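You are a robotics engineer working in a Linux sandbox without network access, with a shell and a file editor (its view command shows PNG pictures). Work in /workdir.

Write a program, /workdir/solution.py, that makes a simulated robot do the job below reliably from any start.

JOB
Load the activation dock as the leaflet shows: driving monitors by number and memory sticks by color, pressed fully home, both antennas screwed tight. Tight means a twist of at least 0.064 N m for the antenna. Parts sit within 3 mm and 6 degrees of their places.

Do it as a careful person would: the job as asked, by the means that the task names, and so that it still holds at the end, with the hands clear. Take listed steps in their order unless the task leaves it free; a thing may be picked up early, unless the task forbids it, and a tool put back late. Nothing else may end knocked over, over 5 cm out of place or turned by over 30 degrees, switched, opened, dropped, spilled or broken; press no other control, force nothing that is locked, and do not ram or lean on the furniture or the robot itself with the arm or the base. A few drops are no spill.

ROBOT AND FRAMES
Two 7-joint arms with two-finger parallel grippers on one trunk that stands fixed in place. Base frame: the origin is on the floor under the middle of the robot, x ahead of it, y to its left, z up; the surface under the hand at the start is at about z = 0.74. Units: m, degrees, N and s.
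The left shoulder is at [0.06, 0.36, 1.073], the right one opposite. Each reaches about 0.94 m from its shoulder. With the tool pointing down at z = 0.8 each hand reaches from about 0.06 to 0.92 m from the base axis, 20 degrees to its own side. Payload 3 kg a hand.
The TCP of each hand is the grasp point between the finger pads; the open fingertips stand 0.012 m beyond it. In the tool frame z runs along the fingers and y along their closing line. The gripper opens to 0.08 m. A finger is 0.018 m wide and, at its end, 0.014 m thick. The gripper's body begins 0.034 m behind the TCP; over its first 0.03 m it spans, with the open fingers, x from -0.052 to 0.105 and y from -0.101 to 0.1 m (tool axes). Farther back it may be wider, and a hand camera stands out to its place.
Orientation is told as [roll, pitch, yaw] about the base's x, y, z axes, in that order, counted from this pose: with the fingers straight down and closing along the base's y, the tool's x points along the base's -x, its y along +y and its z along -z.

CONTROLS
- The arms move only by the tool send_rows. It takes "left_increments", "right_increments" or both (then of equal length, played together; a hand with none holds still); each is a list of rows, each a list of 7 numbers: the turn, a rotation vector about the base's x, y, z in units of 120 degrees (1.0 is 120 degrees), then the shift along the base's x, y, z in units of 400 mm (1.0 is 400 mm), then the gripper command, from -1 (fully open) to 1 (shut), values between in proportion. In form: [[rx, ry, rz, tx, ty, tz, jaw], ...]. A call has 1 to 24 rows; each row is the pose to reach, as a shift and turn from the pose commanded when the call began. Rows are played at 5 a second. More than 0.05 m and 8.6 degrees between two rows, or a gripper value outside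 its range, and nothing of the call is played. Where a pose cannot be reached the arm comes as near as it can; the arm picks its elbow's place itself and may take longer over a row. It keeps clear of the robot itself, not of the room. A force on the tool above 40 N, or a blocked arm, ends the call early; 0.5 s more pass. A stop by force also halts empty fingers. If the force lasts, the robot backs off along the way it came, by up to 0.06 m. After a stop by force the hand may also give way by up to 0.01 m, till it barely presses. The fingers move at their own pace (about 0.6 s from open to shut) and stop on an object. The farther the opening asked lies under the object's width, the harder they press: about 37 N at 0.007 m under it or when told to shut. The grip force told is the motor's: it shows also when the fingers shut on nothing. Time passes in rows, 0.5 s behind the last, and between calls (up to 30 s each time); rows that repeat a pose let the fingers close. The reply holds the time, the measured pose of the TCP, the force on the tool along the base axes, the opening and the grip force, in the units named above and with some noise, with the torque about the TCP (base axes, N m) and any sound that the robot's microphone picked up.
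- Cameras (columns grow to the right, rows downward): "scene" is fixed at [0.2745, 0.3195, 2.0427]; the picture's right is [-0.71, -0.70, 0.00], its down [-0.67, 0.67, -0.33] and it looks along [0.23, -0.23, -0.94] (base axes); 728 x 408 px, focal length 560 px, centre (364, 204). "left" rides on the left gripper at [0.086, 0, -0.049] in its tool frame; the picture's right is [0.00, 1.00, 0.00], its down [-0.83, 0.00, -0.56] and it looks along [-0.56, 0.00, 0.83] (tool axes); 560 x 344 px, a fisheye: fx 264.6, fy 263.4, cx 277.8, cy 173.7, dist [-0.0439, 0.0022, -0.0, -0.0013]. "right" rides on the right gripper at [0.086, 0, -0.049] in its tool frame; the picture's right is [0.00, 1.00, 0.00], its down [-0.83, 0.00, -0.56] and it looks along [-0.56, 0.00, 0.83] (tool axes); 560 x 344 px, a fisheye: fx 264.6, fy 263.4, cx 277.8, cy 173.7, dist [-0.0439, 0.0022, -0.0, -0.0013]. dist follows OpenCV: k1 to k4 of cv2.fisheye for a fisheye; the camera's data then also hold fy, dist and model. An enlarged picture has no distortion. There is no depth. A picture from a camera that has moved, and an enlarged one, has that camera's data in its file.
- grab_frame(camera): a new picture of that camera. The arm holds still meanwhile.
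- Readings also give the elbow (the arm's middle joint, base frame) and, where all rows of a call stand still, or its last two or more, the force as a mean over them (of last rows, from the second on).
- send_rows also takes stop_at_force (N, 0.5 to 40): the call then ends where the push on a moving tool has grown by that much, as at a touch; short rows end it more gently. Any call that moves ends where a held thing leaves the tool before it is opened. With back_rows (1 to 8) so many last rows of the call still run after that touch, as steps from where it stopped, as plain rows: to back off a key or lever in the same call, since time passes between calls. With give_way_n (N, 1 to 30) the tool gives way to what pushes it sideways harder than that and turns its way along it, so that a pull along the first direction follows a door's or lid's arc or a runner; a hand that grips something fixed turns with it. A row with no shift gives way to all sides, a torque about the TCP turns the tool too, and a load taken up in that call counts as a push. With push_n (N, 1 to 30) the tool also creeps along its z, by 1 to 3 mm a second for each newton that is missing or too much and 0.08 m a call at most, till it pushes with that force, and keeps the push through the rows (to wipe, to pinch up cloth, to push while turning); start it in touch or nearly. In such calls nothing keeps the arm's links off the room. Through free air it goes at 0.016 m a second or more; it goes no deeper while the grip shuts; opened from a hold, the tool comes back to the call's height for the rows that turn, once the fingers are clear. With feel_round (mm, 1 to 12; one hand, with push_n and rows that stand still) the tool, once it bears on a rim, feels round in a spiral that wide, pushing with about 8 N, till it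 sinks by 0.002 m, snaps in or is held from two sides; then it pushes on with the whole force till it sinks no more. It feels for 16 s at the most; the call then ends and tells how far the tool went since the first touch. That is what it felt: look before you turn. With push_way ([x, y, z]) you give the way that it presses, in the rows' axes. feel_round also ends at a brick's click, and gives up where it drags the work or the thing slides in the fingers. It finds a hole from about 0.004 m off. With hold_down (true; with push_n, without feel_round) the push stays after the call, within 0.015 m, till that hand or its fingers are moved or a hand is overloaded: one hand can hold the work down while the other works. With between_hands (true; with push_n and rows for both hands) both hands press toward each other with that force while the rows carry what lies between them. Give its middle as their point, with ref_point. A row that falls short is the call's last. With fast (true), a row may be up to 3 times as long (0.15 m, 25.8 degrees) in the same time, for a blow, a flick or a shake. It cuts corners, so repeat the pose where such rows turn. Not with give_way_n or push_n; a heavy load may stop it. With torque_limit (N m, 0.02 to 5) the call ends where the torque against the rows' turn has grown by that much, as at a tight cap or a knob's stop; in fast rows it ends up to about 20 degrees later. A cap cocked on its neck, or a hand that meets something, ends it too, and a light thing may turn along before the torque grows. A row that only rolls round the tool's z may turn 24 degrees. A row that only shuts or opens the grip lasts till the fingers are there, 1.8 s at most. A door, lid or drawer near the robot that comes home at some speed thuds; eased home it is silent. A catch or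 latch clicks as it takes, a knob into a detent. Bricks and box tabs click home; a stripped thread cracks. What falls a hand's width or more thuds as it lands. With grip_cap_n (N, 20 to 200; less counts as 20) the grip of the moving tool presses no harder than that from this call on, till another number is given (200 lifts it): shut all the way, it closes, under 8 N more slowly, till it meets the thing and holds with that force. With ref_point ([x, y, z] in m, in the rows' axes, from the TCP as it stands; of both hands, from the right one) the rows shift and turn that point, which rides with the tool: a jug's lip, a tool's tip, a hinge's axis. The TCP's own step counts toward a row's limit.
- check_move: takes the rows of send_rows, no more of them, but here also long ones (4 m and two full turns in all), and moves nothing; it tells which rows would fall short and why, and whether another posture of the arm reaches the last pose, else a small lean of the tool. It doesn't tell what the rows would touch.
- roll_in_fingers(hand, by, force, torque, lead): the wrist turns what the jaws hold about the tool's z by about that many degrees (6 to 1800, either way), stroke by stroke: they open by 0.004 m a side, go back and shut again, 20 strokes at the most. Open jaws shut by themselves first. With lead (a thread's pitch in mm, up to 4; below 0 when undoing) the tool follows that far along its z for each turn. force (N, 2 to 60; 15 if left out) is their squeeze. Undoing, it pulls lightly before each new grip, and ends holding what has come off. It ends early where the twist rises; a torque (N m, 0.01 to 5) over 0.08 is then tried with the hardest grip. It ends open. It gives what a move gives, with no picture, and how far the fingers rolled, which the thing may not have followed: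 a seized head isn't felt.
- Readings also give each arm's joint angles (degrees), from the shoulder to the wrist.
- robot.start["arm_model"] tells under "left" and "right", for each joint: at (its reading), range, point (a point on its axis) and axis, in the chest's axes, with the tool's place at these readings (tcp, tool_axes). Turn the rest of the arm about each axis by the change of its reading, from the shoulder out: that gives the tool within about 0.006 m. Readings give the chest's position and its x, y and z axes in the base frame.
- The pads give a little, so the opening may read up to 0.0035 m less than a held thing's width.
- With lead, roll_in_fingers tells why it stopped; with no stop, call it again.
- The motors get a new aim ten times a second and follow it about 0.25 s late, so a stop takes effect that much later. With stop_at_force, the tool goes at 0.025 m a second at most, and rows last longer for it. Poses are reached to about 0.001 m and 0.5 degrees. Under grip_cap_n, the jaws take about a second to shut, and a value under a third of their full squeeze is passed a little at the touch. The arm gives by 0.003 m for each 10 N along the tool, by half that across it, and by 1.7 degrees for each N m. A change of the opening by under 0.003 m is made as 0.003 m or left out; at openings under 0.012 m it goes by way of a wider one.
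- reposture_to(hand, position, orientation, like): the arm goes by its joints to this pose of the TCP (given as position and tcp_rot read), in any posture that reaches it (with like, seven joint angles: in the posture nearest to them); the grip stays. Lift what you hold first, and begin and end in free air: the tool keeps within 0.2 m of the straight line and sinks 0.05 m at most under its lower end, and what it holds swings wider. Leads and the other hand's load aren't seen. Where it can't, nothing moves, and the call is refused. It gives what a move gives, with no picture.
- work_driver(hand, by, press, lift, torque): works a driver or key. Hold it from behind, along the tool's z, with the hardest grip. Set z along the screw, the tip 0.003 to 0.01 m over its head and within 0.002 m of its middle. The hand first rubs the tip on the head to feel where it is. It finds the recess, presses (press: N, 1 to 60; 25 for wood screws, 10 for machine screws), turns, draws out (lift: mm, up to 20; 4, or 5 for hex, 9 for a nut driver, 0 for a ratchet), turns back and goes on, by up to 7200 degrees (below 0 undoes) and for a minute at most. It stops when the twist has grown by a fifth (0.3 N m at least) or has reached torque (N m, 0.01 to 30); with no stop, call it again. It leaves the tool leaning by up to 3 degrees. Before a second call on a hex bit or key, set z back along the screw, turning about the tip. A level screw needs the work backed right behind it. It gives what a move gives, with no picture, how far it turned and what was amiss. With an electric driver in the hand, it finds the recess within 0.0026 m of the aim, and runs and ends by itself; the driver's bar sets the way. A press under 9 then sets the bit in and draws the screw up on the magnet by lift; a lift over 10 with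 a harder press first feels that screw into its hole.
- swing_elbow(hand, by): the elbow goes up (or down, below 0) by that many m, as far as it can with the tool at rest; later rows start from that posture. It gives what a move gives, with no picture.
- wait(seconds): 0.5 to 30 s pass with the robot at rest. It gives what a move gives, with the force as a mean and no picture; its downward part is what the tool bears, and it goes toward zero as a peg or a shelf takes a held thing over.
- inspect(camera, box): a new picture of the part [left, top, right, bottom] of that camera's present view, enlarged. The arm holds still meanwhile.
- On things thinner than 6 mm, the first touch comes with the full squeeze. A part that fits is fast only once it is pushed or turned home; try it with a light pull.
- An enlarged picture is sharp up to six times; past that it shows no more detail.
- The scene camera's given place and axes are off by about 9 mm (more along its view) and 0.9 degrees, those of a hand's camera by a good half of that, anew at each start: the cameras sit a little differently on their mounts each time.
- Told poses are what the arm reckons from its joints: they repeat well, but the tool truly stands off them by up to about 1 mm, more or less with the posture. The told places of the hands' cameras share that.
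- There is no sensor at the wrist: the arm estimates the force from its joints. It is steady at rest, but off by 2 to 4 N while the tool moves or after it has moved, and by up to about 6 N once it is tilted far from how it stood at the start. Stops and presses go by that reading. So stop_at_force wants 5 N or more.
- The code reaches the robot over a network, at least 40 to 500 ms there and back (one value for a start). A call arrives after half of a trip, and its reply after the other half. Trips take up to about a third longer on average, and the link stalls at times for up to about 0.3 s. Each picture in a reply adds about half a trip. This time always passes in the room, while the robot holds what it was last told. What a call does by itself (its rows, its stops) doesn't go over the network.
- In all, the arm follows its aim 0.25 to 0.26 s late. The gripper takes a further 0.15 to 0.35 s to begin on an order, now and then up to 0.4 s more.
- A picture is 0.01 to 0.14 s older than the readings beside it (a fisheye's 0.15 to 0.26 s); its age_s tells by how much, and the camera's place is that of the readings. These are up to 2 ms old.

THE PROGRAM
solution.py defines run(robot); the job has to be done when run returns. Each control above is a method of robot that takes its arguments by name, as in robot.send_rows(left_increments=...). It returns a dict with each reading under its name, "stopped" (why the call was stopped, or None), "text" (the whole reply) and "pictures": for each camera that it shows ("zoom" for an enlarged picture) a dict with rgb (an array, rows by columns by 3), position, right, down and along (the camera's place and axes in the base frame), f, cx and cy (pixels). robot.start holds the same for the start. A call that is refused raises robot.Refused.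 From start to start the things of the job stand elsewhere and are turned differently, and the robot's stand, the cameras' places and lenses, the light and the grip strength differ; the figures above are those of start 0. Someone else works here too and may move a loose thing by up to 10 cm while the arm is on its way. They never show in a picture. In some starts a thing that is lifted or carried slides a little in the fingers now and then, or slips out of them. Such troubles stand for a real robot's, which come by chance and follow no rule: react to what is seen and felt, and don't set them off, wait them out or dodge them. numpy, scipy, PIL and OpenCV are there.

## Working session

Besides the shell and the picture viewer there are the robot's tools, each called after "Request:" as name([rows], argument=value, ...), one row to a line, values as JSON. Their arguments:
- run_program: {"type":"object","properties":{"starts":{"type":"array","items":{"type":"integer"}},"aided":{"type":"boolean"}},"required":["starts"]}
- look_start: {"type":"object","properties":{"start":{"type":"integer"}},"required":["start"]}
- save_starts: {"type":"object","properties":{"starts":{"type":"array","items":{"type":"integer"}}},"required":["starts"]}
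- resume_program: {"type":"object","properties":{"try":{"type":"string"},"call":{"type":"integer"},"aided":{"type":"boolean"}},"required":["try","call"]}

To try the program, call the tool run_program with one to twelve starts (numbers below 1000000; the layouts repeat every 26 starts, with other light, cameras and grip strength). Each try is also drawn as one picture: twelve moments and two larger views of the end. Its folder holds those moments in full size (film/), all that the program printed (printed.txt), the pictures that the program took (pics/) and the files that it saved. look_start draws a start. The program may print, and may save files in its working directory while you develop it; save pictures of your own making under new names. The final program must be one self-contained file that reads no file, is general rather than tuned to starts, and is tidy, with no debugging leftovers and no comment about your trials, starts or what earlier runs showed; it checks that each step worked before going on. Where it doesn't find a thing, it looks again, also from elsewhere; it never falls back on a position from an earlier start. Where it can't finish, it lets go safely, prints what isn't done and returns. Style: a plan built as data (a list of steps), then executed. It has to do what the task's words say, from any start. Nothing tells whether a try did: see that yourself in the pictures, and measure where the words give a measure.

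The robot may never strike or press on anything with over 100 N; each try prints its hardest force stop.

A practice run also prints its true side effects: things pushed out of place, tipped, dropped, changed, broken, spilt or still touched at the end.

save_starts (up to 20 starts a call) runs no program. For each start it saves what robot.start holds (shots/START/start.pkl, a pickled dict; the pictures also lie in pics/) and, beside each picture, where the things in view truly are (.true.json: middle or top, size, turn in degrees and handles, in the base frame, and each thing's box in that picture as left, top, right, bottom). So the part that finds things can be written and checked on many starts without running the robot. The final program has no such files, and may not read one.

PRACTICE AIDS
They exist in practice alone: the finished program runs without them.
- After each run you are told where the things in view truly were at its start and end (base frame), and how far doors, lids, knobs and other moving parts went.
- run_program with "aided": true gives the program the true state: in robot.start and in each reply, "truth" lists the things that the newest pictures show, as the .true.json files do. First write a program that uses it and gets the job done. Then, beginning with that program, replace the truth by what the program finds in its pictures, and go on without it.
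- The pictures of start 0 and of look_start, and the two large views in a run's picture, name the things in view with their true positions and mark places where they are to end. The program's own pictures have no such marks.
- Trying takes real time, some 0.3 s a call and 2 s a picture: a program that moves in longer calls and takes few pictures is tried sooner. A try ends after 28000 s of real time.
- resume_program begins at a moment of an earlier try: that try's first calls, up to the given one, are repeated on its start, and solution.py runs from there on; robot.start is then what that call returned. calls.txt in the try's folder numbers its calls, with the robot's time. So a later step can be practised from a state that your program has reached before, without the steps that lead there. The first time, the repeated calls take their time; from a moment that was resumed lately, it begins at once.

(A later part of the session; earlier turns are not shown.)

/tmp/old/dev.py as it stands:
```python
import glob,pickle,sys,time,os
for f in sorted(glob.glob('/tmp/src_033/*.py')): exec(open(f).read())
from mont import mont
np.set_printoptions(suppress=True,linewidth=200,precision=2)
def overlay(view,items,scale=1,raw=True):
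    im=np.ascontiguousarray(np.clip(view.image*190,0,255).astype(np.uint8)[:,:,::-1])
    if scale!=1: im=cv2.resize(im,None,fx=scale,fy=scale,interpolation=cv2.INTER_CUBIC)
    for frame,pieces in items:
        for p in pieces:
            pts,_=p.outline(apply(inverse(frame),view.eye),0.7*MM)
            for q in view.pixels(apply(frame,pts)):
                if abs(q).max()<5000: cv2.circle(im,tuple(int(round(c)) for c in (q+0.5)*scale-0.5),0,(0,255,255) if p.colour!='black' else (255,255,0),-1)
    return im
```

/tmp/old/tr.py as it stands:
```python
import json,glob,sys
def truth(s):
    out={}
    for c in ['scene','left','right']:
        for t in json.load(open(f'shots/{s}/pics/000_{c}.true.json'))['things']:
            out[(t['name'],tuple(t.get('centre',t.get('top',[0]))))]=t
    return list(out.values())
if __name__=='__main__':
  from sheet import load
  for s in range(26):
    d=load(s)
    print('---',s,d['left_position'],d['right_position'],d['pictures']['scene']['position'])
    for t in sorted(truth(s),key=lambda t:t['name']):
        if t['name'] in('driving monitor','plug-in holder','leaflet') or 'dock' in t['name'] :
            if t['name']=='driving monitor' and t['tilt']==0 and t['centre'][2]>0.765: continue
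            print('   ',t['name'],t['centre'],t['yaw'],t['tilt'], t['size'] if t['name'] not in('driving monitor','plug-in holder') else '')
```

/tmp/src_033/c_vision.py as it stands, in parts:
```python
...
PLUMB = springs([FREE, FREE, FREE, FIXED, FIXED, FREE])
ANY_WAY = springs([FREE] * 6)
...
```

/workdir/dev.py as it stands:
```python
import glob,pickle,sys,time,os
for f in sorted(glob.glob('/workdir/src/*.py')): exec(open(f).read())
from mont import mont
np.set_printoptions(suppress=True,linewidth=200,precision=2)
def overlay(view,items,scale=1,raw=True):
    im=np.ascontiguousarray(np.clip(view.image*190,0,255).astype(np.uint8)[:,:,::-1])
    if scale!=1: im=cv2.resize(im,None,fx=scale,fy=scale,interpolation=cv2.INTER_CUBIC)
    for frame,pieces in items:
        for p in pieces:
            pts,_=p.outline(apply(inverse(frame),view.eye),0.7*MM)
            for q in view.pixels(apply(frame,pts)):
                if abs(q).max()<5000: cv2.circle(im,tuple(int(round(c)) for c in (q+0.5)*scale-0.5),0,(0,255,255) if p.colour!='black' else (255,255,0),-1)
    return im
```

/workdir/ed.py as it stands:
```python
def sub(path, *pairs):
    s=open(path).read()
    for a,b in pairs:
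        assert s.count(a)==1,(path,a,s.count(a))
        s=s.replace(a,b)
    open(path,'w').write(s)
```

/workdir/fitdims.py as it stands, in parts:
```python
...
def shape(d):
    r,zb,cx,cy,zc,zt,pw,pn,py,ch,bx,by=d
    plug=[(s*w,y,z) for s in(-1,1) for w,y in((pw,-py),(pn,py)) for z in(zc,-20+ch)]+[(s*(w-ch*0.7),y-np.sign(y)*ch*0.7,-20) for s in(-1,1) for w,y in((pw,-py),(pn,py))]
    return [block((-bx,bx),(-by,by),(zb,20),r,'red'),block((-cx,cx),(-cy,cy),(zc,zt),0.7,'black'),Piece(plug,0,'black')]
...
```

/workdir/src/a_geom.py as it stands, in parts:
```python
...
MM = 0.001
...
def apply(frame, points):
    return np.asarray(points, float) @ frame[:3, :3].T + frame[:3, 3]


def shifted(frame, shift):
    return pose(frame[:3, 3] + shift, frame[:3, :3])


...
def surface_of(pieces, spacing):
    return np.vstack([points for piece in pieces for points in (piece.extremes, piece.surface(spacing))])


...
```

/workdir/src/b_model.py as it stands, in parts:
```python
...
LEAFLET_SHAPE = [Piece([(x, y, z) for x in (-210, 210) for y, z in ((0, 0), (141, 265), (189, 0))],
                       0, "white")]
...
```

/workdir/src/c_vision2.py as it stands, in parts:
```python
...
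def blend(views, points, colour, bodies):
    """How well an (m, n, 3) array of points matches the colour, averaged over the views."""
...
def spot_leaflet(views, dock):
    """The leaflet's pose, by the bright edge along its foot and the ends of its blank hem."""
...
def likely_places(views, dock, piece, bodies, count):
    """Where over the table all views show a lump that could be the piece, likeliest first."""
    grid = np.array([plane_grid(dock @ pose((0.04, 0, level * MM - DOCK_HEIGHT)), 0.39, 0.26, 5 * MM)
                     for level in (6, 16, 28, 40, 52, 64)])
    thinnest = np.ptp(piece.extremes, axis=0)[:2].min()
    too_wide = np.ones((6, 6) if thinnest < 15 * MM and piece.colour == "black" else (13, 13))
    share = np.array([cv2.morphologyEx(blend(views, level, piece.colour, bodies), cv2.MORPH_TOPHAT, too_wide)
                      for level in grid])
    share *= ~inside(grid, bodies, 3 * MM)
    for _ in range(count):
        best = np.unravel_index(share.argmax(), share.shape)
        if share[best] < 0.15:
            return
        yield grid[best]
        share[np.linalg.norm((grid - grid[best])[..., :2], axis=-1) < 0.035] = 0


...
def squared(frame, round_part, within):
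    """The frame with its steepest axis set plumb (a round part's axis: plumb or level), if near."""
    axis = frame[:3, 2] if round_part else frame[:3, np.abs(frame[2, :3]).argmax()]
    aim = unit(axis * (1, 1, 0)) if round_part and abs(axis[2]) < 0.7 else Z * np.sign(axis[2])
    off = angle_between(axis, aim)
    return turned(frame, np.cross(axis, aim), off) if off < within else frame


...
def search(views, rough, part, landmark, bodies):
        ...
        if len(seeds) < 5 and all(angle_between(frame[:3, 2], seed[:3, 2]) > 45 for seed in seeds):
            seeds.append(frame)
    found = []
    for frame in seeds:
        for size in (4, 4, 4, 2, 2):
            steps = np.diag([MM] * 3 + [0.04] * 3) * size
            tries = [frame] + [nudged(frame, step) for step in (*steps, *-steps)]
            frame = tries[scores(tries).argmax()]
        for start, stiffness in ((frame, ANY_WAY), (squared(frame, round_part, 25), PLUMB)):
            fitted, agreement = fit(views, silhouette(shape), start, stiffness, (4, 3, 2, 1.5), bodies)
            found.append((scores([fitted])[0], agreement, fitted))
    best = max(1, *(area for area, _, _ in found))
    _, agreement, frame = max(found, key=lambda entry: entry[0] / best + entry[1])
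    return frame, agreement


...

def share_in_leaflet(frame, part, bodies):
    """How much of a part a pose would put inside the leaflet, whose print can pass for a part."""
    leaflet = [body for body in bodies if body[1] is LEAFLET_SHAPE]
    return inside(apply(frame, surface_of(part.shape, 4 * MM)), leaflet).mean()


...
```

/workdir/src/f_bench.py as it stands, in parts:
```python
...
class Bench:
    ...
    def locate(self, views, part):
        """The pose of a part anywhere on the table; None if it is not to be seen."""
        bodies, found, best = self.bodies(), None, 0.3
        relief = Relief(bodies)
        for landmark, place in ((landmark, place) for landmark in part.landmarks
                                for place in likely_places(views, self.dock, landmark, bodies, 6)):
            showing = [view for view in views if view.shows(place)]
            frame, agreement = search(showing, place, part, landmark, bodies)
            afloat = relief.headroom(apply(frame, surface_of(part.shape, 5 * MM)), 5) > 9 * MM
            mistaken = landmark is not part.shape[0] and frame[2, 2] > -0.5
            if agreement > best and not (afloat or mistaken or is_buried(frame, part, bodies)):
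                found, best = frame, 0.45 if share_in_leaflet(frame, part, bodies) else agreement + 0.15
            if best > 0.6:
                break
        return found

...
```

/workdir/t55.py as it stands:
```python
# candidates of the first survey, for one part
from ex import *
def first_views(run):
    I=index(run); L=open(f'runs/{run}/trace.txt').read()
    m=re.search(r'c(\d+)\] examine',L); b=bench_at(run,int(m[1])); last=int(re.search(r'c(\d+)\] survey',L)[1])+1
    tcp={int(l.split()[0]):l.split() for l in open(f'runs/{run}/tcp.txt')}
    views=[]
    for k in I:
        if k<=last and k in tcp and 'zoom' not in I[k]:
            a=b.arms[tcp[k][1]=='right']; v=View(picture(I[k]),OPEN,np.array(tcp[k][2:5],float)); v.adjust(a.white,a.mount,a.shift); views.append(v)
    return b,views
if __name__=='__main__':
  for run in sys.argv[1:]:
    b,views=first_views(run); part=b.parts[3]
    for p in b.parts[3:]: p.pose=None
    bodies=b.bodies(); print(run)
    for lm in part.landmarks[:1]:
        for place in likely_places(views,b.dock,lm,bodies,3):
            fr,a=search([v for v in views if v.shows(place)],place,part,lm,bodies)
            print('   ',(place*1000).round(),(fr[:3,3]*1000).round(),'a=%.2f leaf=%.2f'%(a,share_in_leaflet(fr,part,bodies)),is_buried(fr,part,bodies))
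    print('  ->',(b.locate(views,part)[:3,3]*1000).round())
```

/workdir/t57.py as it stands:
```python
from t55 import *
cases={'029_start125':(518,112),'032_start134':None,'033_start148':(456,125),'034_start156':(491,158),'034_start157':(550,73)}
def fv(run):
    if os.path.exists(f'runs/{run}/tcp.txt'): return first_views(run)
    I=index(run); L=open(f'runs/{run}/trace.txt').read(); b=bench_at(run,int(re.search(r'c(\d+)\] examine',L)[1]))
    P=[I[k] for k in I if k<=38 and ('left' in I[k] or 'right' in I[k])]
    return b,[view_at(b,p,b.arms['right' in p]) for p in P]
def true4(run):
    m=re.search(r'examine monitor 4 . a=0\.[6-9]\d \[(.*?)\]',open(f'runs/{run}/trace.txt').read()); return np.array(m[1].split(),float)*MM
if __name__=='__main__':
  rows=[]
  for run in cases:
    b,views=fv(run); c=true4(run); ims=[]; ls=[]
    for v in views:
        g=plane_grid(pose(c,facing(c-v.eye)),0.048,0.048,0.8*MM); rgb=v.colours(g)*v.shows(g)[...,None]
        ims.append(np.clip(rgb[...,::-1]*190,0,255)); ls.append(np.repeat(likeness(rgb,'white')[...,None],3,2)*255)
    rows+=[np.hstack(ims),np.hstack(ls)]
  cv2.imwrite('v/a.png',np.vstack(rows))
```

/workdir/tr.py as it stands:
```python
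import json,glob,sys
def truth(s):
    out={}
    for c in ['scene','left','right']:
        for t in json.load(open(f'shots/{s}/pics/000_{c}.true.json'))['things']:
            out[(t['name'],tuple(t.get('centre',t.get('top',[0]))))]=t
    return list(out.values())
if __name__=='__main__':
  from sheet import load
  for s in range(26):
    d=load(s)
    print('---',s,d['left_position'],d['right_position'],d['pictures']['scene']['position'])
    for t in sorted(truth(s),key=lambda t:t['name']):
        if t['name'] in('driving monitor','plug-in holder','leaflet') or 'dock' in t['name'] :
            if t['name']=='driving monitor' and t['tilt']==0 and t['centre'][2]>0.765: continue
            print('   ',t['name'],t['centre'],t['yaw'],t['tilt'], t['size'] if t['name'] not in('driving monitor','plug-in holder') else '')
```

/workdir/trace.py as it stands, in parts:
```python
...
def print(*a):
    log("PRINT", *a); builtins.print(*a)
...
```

```bash
cd /workdir; cat > t63.py <<'E'
from t57 import *
from tr import truth
import dev
runs=[f.split('/')[1] for f in sorted(glob.glob('runs/02[69]_start*/trace.txt')+glob.glob('runs/03*_start*/trace.txt'))]
def setup(run):
    b,views=fv(run); b.fixtures['leaflet']=(spot_leaflet(views,b.dock),LEAFLET_SHAPE); s=int(run.split('start')[1])%26
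    T=[np.array(t['centre']) for t in truth(s) if t['name']=='driving monitor']
    known=[p.centre for i,p in enumerate(b.parts[:6]) if i!=3 and p.pose is not None]
    c=max(T,key=lambda t:min(np.linalg.norm(t-k) for k in known))
    for p in b.parts[3:]: p.pose=None
    return b,views,c
if __name__=='__main__':
  _s=dev.search; G=[]
  def ss(v,pl,*a): r=_s(v,pl,*a); G.append((pl,r)); return r
  dev.search=ss
  for run in runs[int(sys.argv[1])::2]:
    b,views,c=setup(run); G.clear(); t0=time.time(); fr=b.locate(views,b.parts[3])
    d=999 if fr is None else np.linalg.norm(fr[:3,3]-c)*1000
    print('BAD ' if d>15 else 'ok  ',run,'%.0f'%d,'%.0fs'%(time.time()-t0),' '.join(('*%.2f(%.0f)'%(r[1],1000*np.linalg.norm(r[0][:3,3]-c)) if np.linalg.norm(pl-c)<0.03 else '%.2f'%r[1]) for pl,r in G),flush=True)
E
(timeout 570 python3 t63.py 0 > /tmp/a.txt 2>&1 & timeout 570 python3 t63.py 1 > /tmp/b.txt 2>&1; wait); sort /tmp/a.txt /tmp/b.txt
```

```text
BAD  032_start134 999 36s 0.08 *0.28(2) 0.04 0.12 0.05 0.15 *0.69(1) 0.07 0.08 0.14 0.00 0.73
BAD  032_start9029 146 5s 0.50
BAD  033_start148 999 36s 0.00 0.20 0.30 0.11 0.06 0.06 *0.62(1) 0.07 0.09 *0.61(1) 0.78 0.00
BAD  034_start157 999 33s *0.22(7) 0.16 0.09 0.70 0.21 0.08 0.06 0.11 0.52 0.77 0.14 0.52
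ok   026_start100 2 36s *0.37(2) 0.20 0.18 0.05 0.11 0.08 0.10 0.06 0.10 0.06 0.20 0.00
ok   026_start102 1 7s 0.24 *0.62(1)
ok   026_start78 1 33s *0.37(1) *0.35(1) 0.14 0.11 0.20 0.43 0.05 0.16 *0.39(1) 0.20 0.33 0.44
ok   026_start82 0 4s *0.65(0)
ok   026_start83 2 4s *0.48(2)
ok   026_start86 1 4s *0.55(1)
ok   026_start88 2 3s *0.53(2)
ok   026_start89 1 4s *0.55(1)
ok   026_start92 1 4s *0.59(1)
ok   026_start93 1 33s *0.37(1) 0.16 0.08 0.20 0.07 0.18 0.09 0.07 0.00 0.00 *0.24(5) 0.17
ok   026_start94 2 7s 0.09 *0.63(2)
ok   026_start95 1 3s *0.64(1)
ok   029_start105 1 34s *0.42(1) 0.17 0.10 0.11 0.07 0.51 0.06 0.09 0.83 0.43 0.07 0.78
ok   029_start106 2 33s *0.45(2) 0.21 0.10 0.06 0.00 0.24 0.08 0.06 0.00 0.00 0.13 0.45
ok   029_start107 1 3s *0.68(1)
ok   029_start110 2 4s *0.64(2)
ok   029_start111 1 4s *0.56(1)
ok   029_start113 1 4s *0.58(1)
ok   029_start116 1 4s *0.55(1)
ok   029_start117 1 32s *0.38(1) 0.23 *0.37(1) 0.13 0.00 0.00 0.07 0.07 0.00 0.15 0.00 0.00
ok   029_start124 2 4s *0.71(2)
ok   029_start125 1 36s *0.44(1) 0.20 0.55 0.06 0.48 0.31 0.07 0.00 0.15 0.43 0.84 *0.53(1)
ok   029_start127 2 6s 0.16 *0.58(2)
ok   029_start129 2 4s *0.58(2)
ok   032_start117 1 4s *0.63(1)
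ok   032_start130 2 4s *0.53(2)
ok   032_start131 1 5s *0.51(1)
ok   032_start132 1 4s *0.58(1)
ok   032_start133 2 5s 0.17 *0.67(2)
ok   032_start135 2 4s *0.53(2)
ok   032_start136 1 5s *0.67(1)
ok   032_start137 1 4s *0.53(1)
ok   032_start138 1 7s 0.15 *0.67(1)
ok   032_start9026 1 8s 0.09 *0.65(1)
ok   033_start139 1 4s *0.54(1)
ok   033_start140 1 4s *0.52(1)
ok   033_start141 1 4s *0.56(1)
ok   033_start142 1 5s *0.52(1)
ok   033_start143 1 6s 0.17 *0.56(1)
ok   033_start144 1 4s *0.52(1)
ok   033_start145 1 4s *0.49(1)
ok   033_start146 2 7s 0.10 *0.60(2)
ok   033_start147 2 3s *0.65(2)
ok   033_start149 1 4s *0.55(1)
ok   033_start150 2 5s *0.73(2)
ok   034_start145 1 4s *0.47(1)
ok   034_start151 0 4s *0.49(0)
ok   034_start152 2 4s *0.46(2)
ok   034_start153 1 5s *0.51(1)
ok   034_start154 1 13s 0.20 0.00 0.19 *0.64(1)
ok   034_start155 1 4s *0.53(1)
ok   034_start156 3 35s 0.16 *0.42(3) 0.20 0.03 0.57 0.08 0.08 *0.52(2) 0.09 0.00 0.08 0.29
ok   034_start158 1 4s *0.53(1)
ok   034_start159 1 8s 0.22 0.22 *0.66(1)
ok   034_start160 1 7s 0.09 *0.66(1)
ok   034_start161 2 4s *0.56(2)
```

```bash
cd /workdir; head -3 runs/032_start9029/trace.txt | cut -c1-330; grep "monitor 4" runs/032_start9029/trace.txt | sed -n 2,3p | cut -c1-150; cat > /tmp/e5.py <<'E'
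from ed import sub
sub('src/c_vision2.py', ('''    share = np.array([cv2.morphologyEx(blend(views, level, piece.colour, bodies), cv2.MORPH_TOPHAT, too_wide)
                      for level in grid])
''','''    smoothing = (3, 3) if thinnest > 20 * MM else (1, 1)
    levels = (cv2.blur(blend(views, level, piece.colour, bodies), smoothing) for level in grid)
    share = np.array([cv2.morphologyEx(level, cv2.MORPH_TOPHAT, too_wide) for level in levels])
'''),
('''        for start, stiffness in ((frame, ANY_WAY), (squared(frame, round_part, 25), PLUMB)):
''','''        square = squared(frame, round_part, 25)
        square = shifted(square, min(0, floor - apply(square, part.corners)[:, 2].min()) * Z)
        for start, stiffness in ((frame, ANY_WAY), (square, PLUMB)):
'''),
('''def share_in_leaflet(''','''def shows_colour(views, frame, part, bodies):
    """Whether the top of a part's body has the part's own colour."""
    points = apply(frame, surface_of(part.shape[:1], 4 * MM))
    top = points[points[:, 2] > points[:, 2].max() - 2 * MM]
    return blend(views, top[None], part.shape[0].colour, bodies).mean() > 0.45


def share_in_leaflet('''))
sub('src/f_bench.py', ('''            mistaken = landmark is not part.shape[0] and frame[2, 2] > -0.5
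''','''            mistaken = not (landmark is part.shape[0] or frame[2, 2] < -0.5
                            or shows_colour(showing, frame, part, bodies))
'''),
('0.45 if share_in_leaflet(frame, part, bodies) else agreement + 0.15','agreement + 0.15'))
E
python3 - < /tmp/e5.py; (timeout 570 python3 t63.py 0 > /tmp/a.txt 2>&1 & timeout 570 python3 t63.py 1 > /tmp/b.txt 2>&1; wait); sort /tmp/a.txt /tmp/b.txt | awk '$1=="BAD" || NF>5'; cat /tmp/a.txt /tmp/b.txt | wc -l
```

```text
[45 c37] calibrate [732.7  44.9 774. ] -90.0 shift [0.7 0.8 0.8] cpu1
[45 c37] survey fix4 monitor 1:[619, 7, 751]l90 monitor 2:[900, 273, 749]l83 monitor 3:[861, -114, 750]l88 monitor 4:[553, 137, 751]l90 monitor 5:[692, 271, 766]l4 monitor 6:[693, -201, 768]l0 ple stick:[644, -244, 772]l1 ink stick:[660, 328, 771]l0 t antenna:[730, 323, 774]l1 t antenna:[711, -264, 775]l1 cpu37
[83 c41] PRINT the number on monitor 1 could not be read
[489 c260] survey fix4 monitor 3:[574, -20, 762]l90 monitor 4:[553, 137, 751]l90 monitor 5:[692, 271, 766]l4 monitor 6:[693, -201, 768]l0 ple stick:[6
[592 c319] examine monitor 4 r a=0.88 [553.7 136.8 752.1] err=[-0.3 -0.2  0.1] tilt=90.0/90 misfit=[147.6 -29.9 117.3] cpu1
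BAD  032_start9029 146 6s 0.58
BAD  034_start157 999 36s 0.20 *0.22(7) 0.08 0.70 0.08 0.21 0.06 0.11 0.52 0.77 0.14 0.52
ok   026_start100 2 38s *0.38(2) 0.20 0.18 0.11 0.87 0.13 0.10 0.06 0.10 0.06 0.20 0.00
ok   026_start78 1 43s *0.39(1) 0.14 0.11 0.20 0.09 0.06 0.05 0.16 *0.39(1) 0.20 0.33 0.45
ok   026_start93 1 36s *0.39(1) 0.16 0.08 0.00 0.18 0.08 0.09 0.07 0.00 0.00 *0.24(5) 0.17
ok   029_start105 1 43s *0.42(1) 0.21 0.35 0.08 0.05 0.14 0.06 0.09 0.83 0.43 0.07 0.78
ok   029_start106 2 41s *0.45(2) 0.23 0.24 0.00 0.00 0.10 0.08 0.06 0.00 0.00 0.13 0.36
ok   029_start117 1 39s *0.39(1) 0.17 0.00 0.00 0.21 0.11 0.07 0.07 0.00 0.15 0.00 0.00
ok   029_start125 1 39s *0.44(1) 0.21 0.48 0.31 0.38 0.06 0.07 0.00 0.15 0.43 0.84 *0.53(1)
ok   029_start127 2 7s 0.20 *0.58(2)
ok   032_start133 2 5s 0.17 *0.67(2)
ok   032_start134 1 29s *0.28(2) 0.05 0.04 0.15 0.25 0.08 *0.69(1)
ok   033_start143 1 7s 0.16 *0.56(1)
ok   033_start144 1 7s 0.19 *0.52(1)
ok   033_start148 1 7s 0.20 *0.60(1)
ok   033_start150 2 6s 0.15 *0.73(2)
ok   034_start151 0 7s 0.18 *0.49(0)
ok   034_start154 1 7s 0.19 *0.64(1)
ok   034_start156 3 38s 0.17 *0.42(3) 0.20 0.47 0.83 0.07 0.08 *0.52(2) 0.09 0.00 0.08 0.29
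60
```

```bash
cd /workdir && ls && wc -l src/*.py && awk 'length>110' src/*.py && cat mk.sh && sed -n 1,60p t52.py
```

```text
__pycache__
ba.py
body.py
cols.py
data.py
dev.py
docks.json
docks.py
dv.py
ed.py
ex.py
fake.py
fitdims.py
harness.py
kin.py
lib0.py
mk.sh
mont.py
pc.py
pics
resume.py
runs
sh.sh
sheet.py
shots
solution.py
src
start0
state_5.pkl
t1.py
t10.py
t11.py
t12.py
t13.py
t14.py
t15.py
t16.py
t17.py
t18.py
t19.py
t2.py
t20.py
t21.py
t22.py
t23.py
t24.py
t25.py
t26.py
t27.py
t28.py
t29.py
t3.py
t30.py
t31.py
t32.py
t33.py
t34.py
t35.py
t36.py
t37.py
t38.py
t39.py
t4.py
t40.py
t41.py
t42.py
t43.py
t44.py
t45.py
t46.py
t47.py
t48.py
t49.py
t5.py
t50.py
t51.py
t52.py
t53.py
t54.py
t55.py
t56.py
t57.py
t58.py
t59.py
t6.py
t60.py
t61.py
t62.py
t63.py
t7.py
t8.py
t9.py
tr.py
trace.py
v
   189 src/a_geom.py
   136 src/b_model.py
   346 src/c_vision.py
   280 src/c_vision2.py
   298 src/d_arm.py
   325 src/e_plan.py
   313 src/f_bench.py
   360 src/g_job.py
  2247 total
#!/bin/bash
# mk.sh [extra files] : library + experiments
cat src/*.py $@ > solution.py
python -m py_compile solution.py && python -m pyflakes solution.py 2>/dev/null | head
import fake, dev, sys, time
from fake import *
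ST=[]
_s=Rob.send_rows
def sr(s,**k):
    if s.held and s.held[0]+'_increments' in k and not s.screwing:
        a=s.held[0]; rows=np.array(k[a+'_increments']); P=s.cmd[a][:3,3]+rows[:,3:6]*0.4
        e=np.minimum(P[:,0]-(s.dock[0,3]-0.25),s.dock[1,3]+0.335-P[:,1]); ST.extend(zip(P[:,2]-0.74,e))
        p=s.held[1]; rel=Relief(s.fixed+[(f,q.shape) for q,f in s.true.items() if q is not p])
        if len(rows)>8 and 'push_n' not in k and 'stop_at_force' not in k:
            G=np.array([s.cmd[a]]+[nudged(s.cmd[a],np.r_[r[3:6]*0.4,np.radians(r[:3]*120)]) for r in rows])
            G=[nudged(g,difference(h,g)*u) for g,h in zip(G,G[1:]) for u in (0.25,0.5,0.75,1)]
            pts=np.vstack([HAND_POINTS,finger_points(s.w[a]),apply(s.held[2],surface_of(p.shape,4*MM))])
            hr=rel.headroom(carried(np.array(G),pts),4); far=[np.linalg.norm((g-s.cmd[a])[:2,3])>0.004 for g in G]
            if any(far): s.minclear=min(getattr(s,'minclear',9),hr[far].min())
    return _s(s,**k)
Rob.send_rows=sr
sgn,slip,seed=int(sys.argv[1]),float(sys.argv[2]),int(sys.argv[3])
for s in map(int,sys.argv[4:]):
    ST.clear(); r,b,miss,msgs=simulate(s,sgn,slip,seed*100+s); A=np.array(ST); ratio=A[:,0]/A[:,1]
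    print(s,'t%.0f'%r.t,'low%.0f'%(r.low*1000),*[f'{k}{v}' for k,v in r.C.items() if v and k!='rows'],[p.name for p in miss] or '',dict(Counter(m[:45] for m in msgs if 'slipped' not in m)) or '','rows>1: %d >1.3: %d max %.2f hmax %.0f clear %.0f'%((ratio>1).sum(),(ratio>1.3).sum(),ratio.max(),A[:,0].max()*1000,r.minclear*1000),flush=True)
```

```bash
cd /workdir && cat src/a_geom.py src/b_model.py
```

```text
"""Load the activation dock: six driving monitors, two memory sticks, two antennas.

The hand cameras are calibrated on the dock. Every part is found by fitting its shape to
close-up pictures, and every grasp is chosen for reach and for clearance from all known things.
Lengths are in metres, angles in degrees, poses are 4 x 4 matrices in the base frame.
"""
import itertools
from dataclasses import dataclass, replace
from typing import Callable

import cv2
import numpy as np
from scipy.spatial import ConvexHull
from scipy.spatial.transform import Rotation


class Trouble(Exception):
    """A step did not work out; it may be tried again."""


class Lost(Trouble):
    """A thing is not where it was last seen."""


class Refusal(Trouble):
    """The robot did not take a call."""


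class OutOfReach(Trouble):
    """An arm could not follow its rows."""


# ---------------------------------------------------------------- geometry

MM = 0.001
X, Y, Z = np.eye(3)


def unit(v):
    return v / np.maximum(np.linalg.norm(v, axis=-1, keepdims=True), 1e-12)


def turn(axis, degrees):
    return Rotation.from_rotvec(unit(np.asarray(axis, float)) * np.radians(degrees)).as_matrix()


def pose(position=(0, 0, 0), rotation=np.eye(3)):
    result = np.eye(4)
    result[:3, :3], result[:3, 3] = rotation, position
    return result


def inverse(frame):
    return pose(-frame[:3, :3].T @ frame[:3, 3], frame[:3, :3].T)


def apply(frame, points):
    return np.asarray(points, float) @ frame[:3, :3].T + frame[:3, 3]


def shifted(frame, shift):
    return pose(frame[:3, 3] + shift, frame[:3, :3])


def turned(frame, axis, degrees, about=None):
    """The frame turned about a base-frame axis through its origin, or through `about`."""
    about = frame[:3, 3] if about is None else about
    rotation = turn(axis, degrees)
    return pose(about + rotation @ (frame[:3, 3] - about), rotation @ frame[:3, :3])


def nudged(frame, step):
    """The frame after a small shift (step[:3]) and turn (step[3:], radians) about its origin."""
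    return pose(frame[:3, 3] + step[:3], Rotation.from_rotvec(step[3:]).as_matrix() @ frame[:3, :3])


def difference(frame, reference):
    """The step that nudges `reference` onto `frame`."""
    rotation = Rotation.from_matrix(frame[:3, :3] @ reference[:3, :3].T)
    return np.r_[frame[:3, 3] - reference[:3, 3], rotation.as_rotvec()]


def gap(frame, reference):
    """Distance and angle between two poses."""
    step = difference(frame, reference)
    return np.linalg.norm(step[:3]), np.degrees(np.linalg.norm(step[3:]))


def angle_between(a, b):
    return np.degrees(np.arccos(np.clip(unit(a) @ unit(b), -1, 1)))


def heading(v):
    return np.degrees(np.arctan2(v[1], v[0]))


def wrapped(degrees):
    return (degrees + 180) % 360 - 180


def dot(a, b):
    return (a * b).sum(axis=-1, keepdims=True)


def facing(direction):
    """A rotation whose z lies along the direction."""
    along = unit(direction)
    across = unit(np.cross(along, np.eye(3)[np.argmin(np.abs(along))]))
    return np.array([across, np.cross(along, across), along]).T


def cube(centre, half):
    return centre + np.array(half) * np.array(list(itertools.product((-1, 1), repeat=3)))


def flat_pose(x, y, z, yaw):
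    return pose((x, y, z), turn(Z, yaw))


def raised(frame, height):
    """The frame lifted to at least this height."""
    return shifted(frame, max(0, height - frame[2, 3]) * Z)


class Piece:
    """A convex solid: the hull of some corners (given in mm), rounded off by a radius."""

    def __init__(self, corners, radius=0.0, colour=None):
        self.corners = np.array(corners, float) * MM
        self.radius = radius * MM
        self.colour = colour
        self.planes = np.unique(ConvexHull(self.corners).equations.round(7), axis=0)
        self.planes[:, 3] -= self.radius
        self.middle = self.corners.mean(axis=0)
        self.extremes = self.corners + self.radius * np.sign(self.corners - self.middle)
        self.size = np.linalg.norm(self.extremes - self.middle, axis=1).max()

    def distance(self, points):
        """How far each point lies outside (a lower bound; below 0 inside)."""
        return (points @ self.planes[:, :3].T + self.planes[:, 3]).max(axis=-1)

    def surface(self, spacing):
        """Points spread over the surface."""
        low, high = self.extremes.min(axis=0), self.extremes.max(axis=0)
        axes = [np.linspace(a, b, int(np.ceil((b - a) / spacing)) + 1) for a, b in zip(low, high)]
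        points = np.stack(np.meshgrid(*axes), axis=-1).reshape(-1, 3)
        heights = points @ self.planes[:, :3].T + self.planes[:, 3]
        distance = heights.max(axis=1, keepdims=True)
        points = points - distance * self.planes[heights.argmax(axis=1), :3]
        return points[np.abs(distance[:, 0]) < 0.5 * spacing]

    def crossing(self, eye, points, margin=0.0):
        """Where the rays from the eye to the points enter, in ray lengths; inf where they miss."""
        height = self.planes[:, :3] @ eye + self.planes[:, 3] - margin
        slope = (points - eye) @ self.planes[:, :3].T
        at = -height / np.where(np.abs(slope) < 1e-12, 1e-12, slope)
        enter = np.where(slope < 0, at, -np.inf).max(axis=1)
        leave = np.where(slope >= 0, at, np.inf).min(axis=1)
        return np.where((enter < leave) & (leave > 0), enter, np.inf)

    def outline(self, eye, spacing):
        """Points along the silhouette seen from the eye, with their outward normals."""
        local = (self.corners - eye) @ facing(self.middle - eye)
        flat = (1000 * local[:, :2] / local[:, 2:]).astype(np.float32)
        ring = self.corners[cv2.convexHull(flat, returnPoints=False)[:, 0]]
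        points, normals = [np.empty((0, 3))], [np.empty((0, 3))]
        for a, b in zip(ring, np.roll(ring, -1, axis=0)):
            normal = np.cross(a - eye, b - eye)
            count = int(round(np.linalg.norm(normal) / np.linalg.norm(a - eye) / spacing))
            normal = unit(normal) * np.sign(normal @ (a - self.middle))
            share = (np.arange(count)[:, None] + 0.5) / max(count, 1)
            points.append(a + share * (b - a) + self.radius * normal)
            normals.append(np.tile(normal, (count, 1)))
        return np.vstack(points), np.vstack(normals)


def surface_of(pieces, spacing):
    return np.vstack([points for piece in pieces for points in (piece.extremes, piece.surface(spacing))])


def block(xs, ys, zs, radius=0.0, colour=None):
    spans = [(low + radius, high - radius) for low, high in (xs, ys, zs)]
    return Piece(list(itertools.product(*spans)), radius, colour)


def lathe(levels, colour=None, sides=16):
    """A solid of revolution about z from (z, radius) pairs."""
    angles = np.arange(sides) * 2 * np.pi / sides
    return Piece([(r * np.cos(a), r * np.sin(a), z) for z, r in levels for a in angles], 0, colour)


# ---------------------------------------------------------------- the things

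TABLE = 0.74
DOCK_HEIGHT = 0.034
HOLDER_HEIGHT = 0.020
PLUG_DEPTH = 0.012

# Hue, its tolerance (degrees) and the least saturation, after balancing on the dock's white.
COLOURS = {"red": (0, 11, 0.42), "orange": (22, 11, 0.60), "yellow": (47, 11, 0.42),
           "green": (126, 28, 0.22), "blue": (220, 16, 0.28), "purple": (280, 32, 0.19),
           "pink": (336, 17, 0.34), "wood": (30, 11, 0.29), "gold": (43, 11, 0.50)}

# The dock's origin is on its top face, amid the sockets; x runs right and y back (mm).
SOCKETS = {1: (-70, 33), 2: (0, 33), 3: (70, 33), 4: (-70, -33), 5: (0, -33), 6: (70, -33)}
PORTS = {"purple": (-128, -33), "pink": (128, -33)}
STUDS = {"left": (-128, 43), "right": (128, 43)}
MONITOR_COLOURS = {1: "red", 2: "yellow", 3: "blue", 4: "white", 5: "green", 6: "orange"}

ON_A_FACE, ON_AN_EDGE = (turn(X, 90), turn(X, -90)), (turn(Y, -90), turn(Y, 90))


def obd_plug():
    corners = [(side * (half - inset), y - np.sign(y) * inset, z) for side in (-1, 1)
               for half, y in ((19, -8), (15, 8)) for z, inset in ((-8, 0), (-18.7, 0), (-20, 0.9))]
    return Piece(corners, 0, "black")


@dataclass(eq=False)
class Part:
    """A thing to be fitted. Its z points up when it is home; its plug or nut is at the bottom."""

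    name: str
    shape: list
    core: tuple          # opposite corners (mm) of the region that the pads should press on
    grips: tuple         # (closing axis, width, drawback)
    rests: tuple         # the attitudes in which it may be laid on the table
    slot: tuple          # where its origin belongs, in the dock's frame (mm)
    number: int = None
    round: bool = False
    pose: np.ndarray = None
    home: np.ndarray = None
    pressed: bool = False    # by the fingertips, since it was last taken
    tight: bool = False      # snapped, pressed or screwed home
    eyes: tuple = ()         # where it has been looked at from since it was last taken

    @property
    def corners(self):
        return np.vstack([piece.extremes for piece in self.shape])

    @property
    def landmarks(self):
        """The pieces by whose colour it can be spotted; upside down, a monitor shows only its plug."""
        return self.shape[::2]

    @property
    def centre(self):
        return self.pose[:3, 3]


def monitor(number, colour):
    """x runs along its length, y towards the narrow side of the plug and the top of its number."""
    shape = [block((-23, 23), (-12, 12), (-2, 20), 3, colour),
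             block((-23, 23), (-12, 12), (-8, -2), 0.7, "black"), obd_plug()]
    return Part(f"monitor {number}", shape, ((-20, -9, -6), (20, 9, 17)),
                ((Y, 0.024, 0), (X, 0.046, 0.3), (Z, 0.040, 0.6)),
                (np.eye(3), *ON_A_FACE, *ON_AN_EDGE), (*SOCKETS[number], 8), number)


def stick(colour):
    shape = [block((-9.5, 9.5), (-4.5, 4.5), (-13, 25), 2, colour),
             block((-6, 6), (-2.25, 2.25), (-25, -13))]
    return Part(f"{colour} stick", shape, ((-8, -4, -11), (8, 4, 23)),
                ((Y, 0.009, 0), (X, 0.019, 0.2), (Z, 0.050, 0.6)),
                ON_A_FACE + ON_AN_EDGE, (*PORTS[colour], 13))


def antenna(side):
    shape = [lathe([(-21, 6.4), (9, 6.5), (29.6, 4.7), (31, 3.4)], "black"),
             lathe([(-31, 6.1), (-21, 6.1)], "gold")]
    return Part(f"{side} antenna", shape, ((-3, -3, -16), (3, 3, 14)),
                ((Y, 0.013, 0), (Z, 0.062, 1.0)), ON_AN_EDGE[:1], (*STUDS[side], 33), round=True)


HOLDER_SHAPE = [block((-53, 53), (-90, 90), (-10, 10), 0, "wood")]

DOCK_SHAPE = [block((-150, 150), (-72, 68), (-34, 0))]
DOCK_SHAPE += [block((x - 12, x + 12), ys, (-34, -30), 0, "black")
               for x in (-112, 112) for ys in ((-96, -72), (68, 92))]
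DOCK_SHAPE += [block((x - 5, x + 5), (y - 5, y + 5), (0, 12)) for x, y in STUDS.values()]


def rectangle(x, y, half_x, half_y):
    return [(x - half_x, y - half_y), (x + half_x, y - half_y),
            (x + half_x, y + half_y), (x - half_x, y + half_y)]


def dock_marks():
    """The dock's printed frames and its openings: (corners anticlockwise in mm, colour)."""
    marks = []
    for x, y in SOCKETS.values():
        marks.append((rectangle(x, y, 26.1, 15.1), "white"))
        marks.append(([(x - 20.2, y - 9), (x + 20.2, y - 9), (x + 15.7, y + 9), (x - 15.7, y + 9)],
                      "black"))
    for colour, (x, y) in PORTS.items():
        marks.append((rectangle(x, y, 13, 9), colour))
    return marks


DOCK_MARKS = dock_marks()
DOCK_PRINT = [Piece([(x, y, z) for x, y in corners for z in (-1, 0)], 0, colour)
              for corners, colour in DOCK_MARKS]

# The leaflet's origin is the middle of its foot; it leans back along y.
LEAFLET_SHAPE = [Piece([(x, y, z) for x in (-210, 210) for y, z in ((0, 0), (141, 265), (189, 0))],
                       0, "white")]
LEAFLET_LEAN = 62

# In the dock's frame: another job's things and its leaflet on the right, a counter at the back left.
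SURROUNDINGS = [Piece([(x, y, z) for y in (-260, 300)
                       for x, z in ((400, -34), (430, 30), (800, 30), (800, -34))]),
                Piece([(x, y, z) for x in (470, 800) for y, z in ((160, -34), (300, 235), (360, -34))]),
                block((-600, -340), (198, 450), (-34, 125))]
TABLE_CORNER = np.array([-335, -250]) * MM      # at the front left, in the dock's frame

# The gripper in the tool frame. A finger's y counts outwards from its pad.
FINGER = [block((-10.3, 10.3), (0, 14.5), (-3, 12.4)),
          Piece([(x, y, z) for x in (-11, 11)
                 for y, z in ((0, -3), (14.5, -3), (26.5, -25), (26.5, -34), (0, -34))])]
PALM = [Piece([(x, y, z) for y in (-101, 101) for half, z in ((21, -34), (31, -60), (31, -100))
               for x in (-half, half)]),
        block((-53, -20), (-20, 20), (-84, -44))]
CAMERA_HOUSING = Piece([(x, y, z) for y in (-28, 28) for x, z in (
    (20, -60), (78, -43), (99, -49), (112, -69), (100, -105), (20, -105))])
WRIST = lathe([(-270, 62), (-130, 58), (-100, 46)], sides=8)
```

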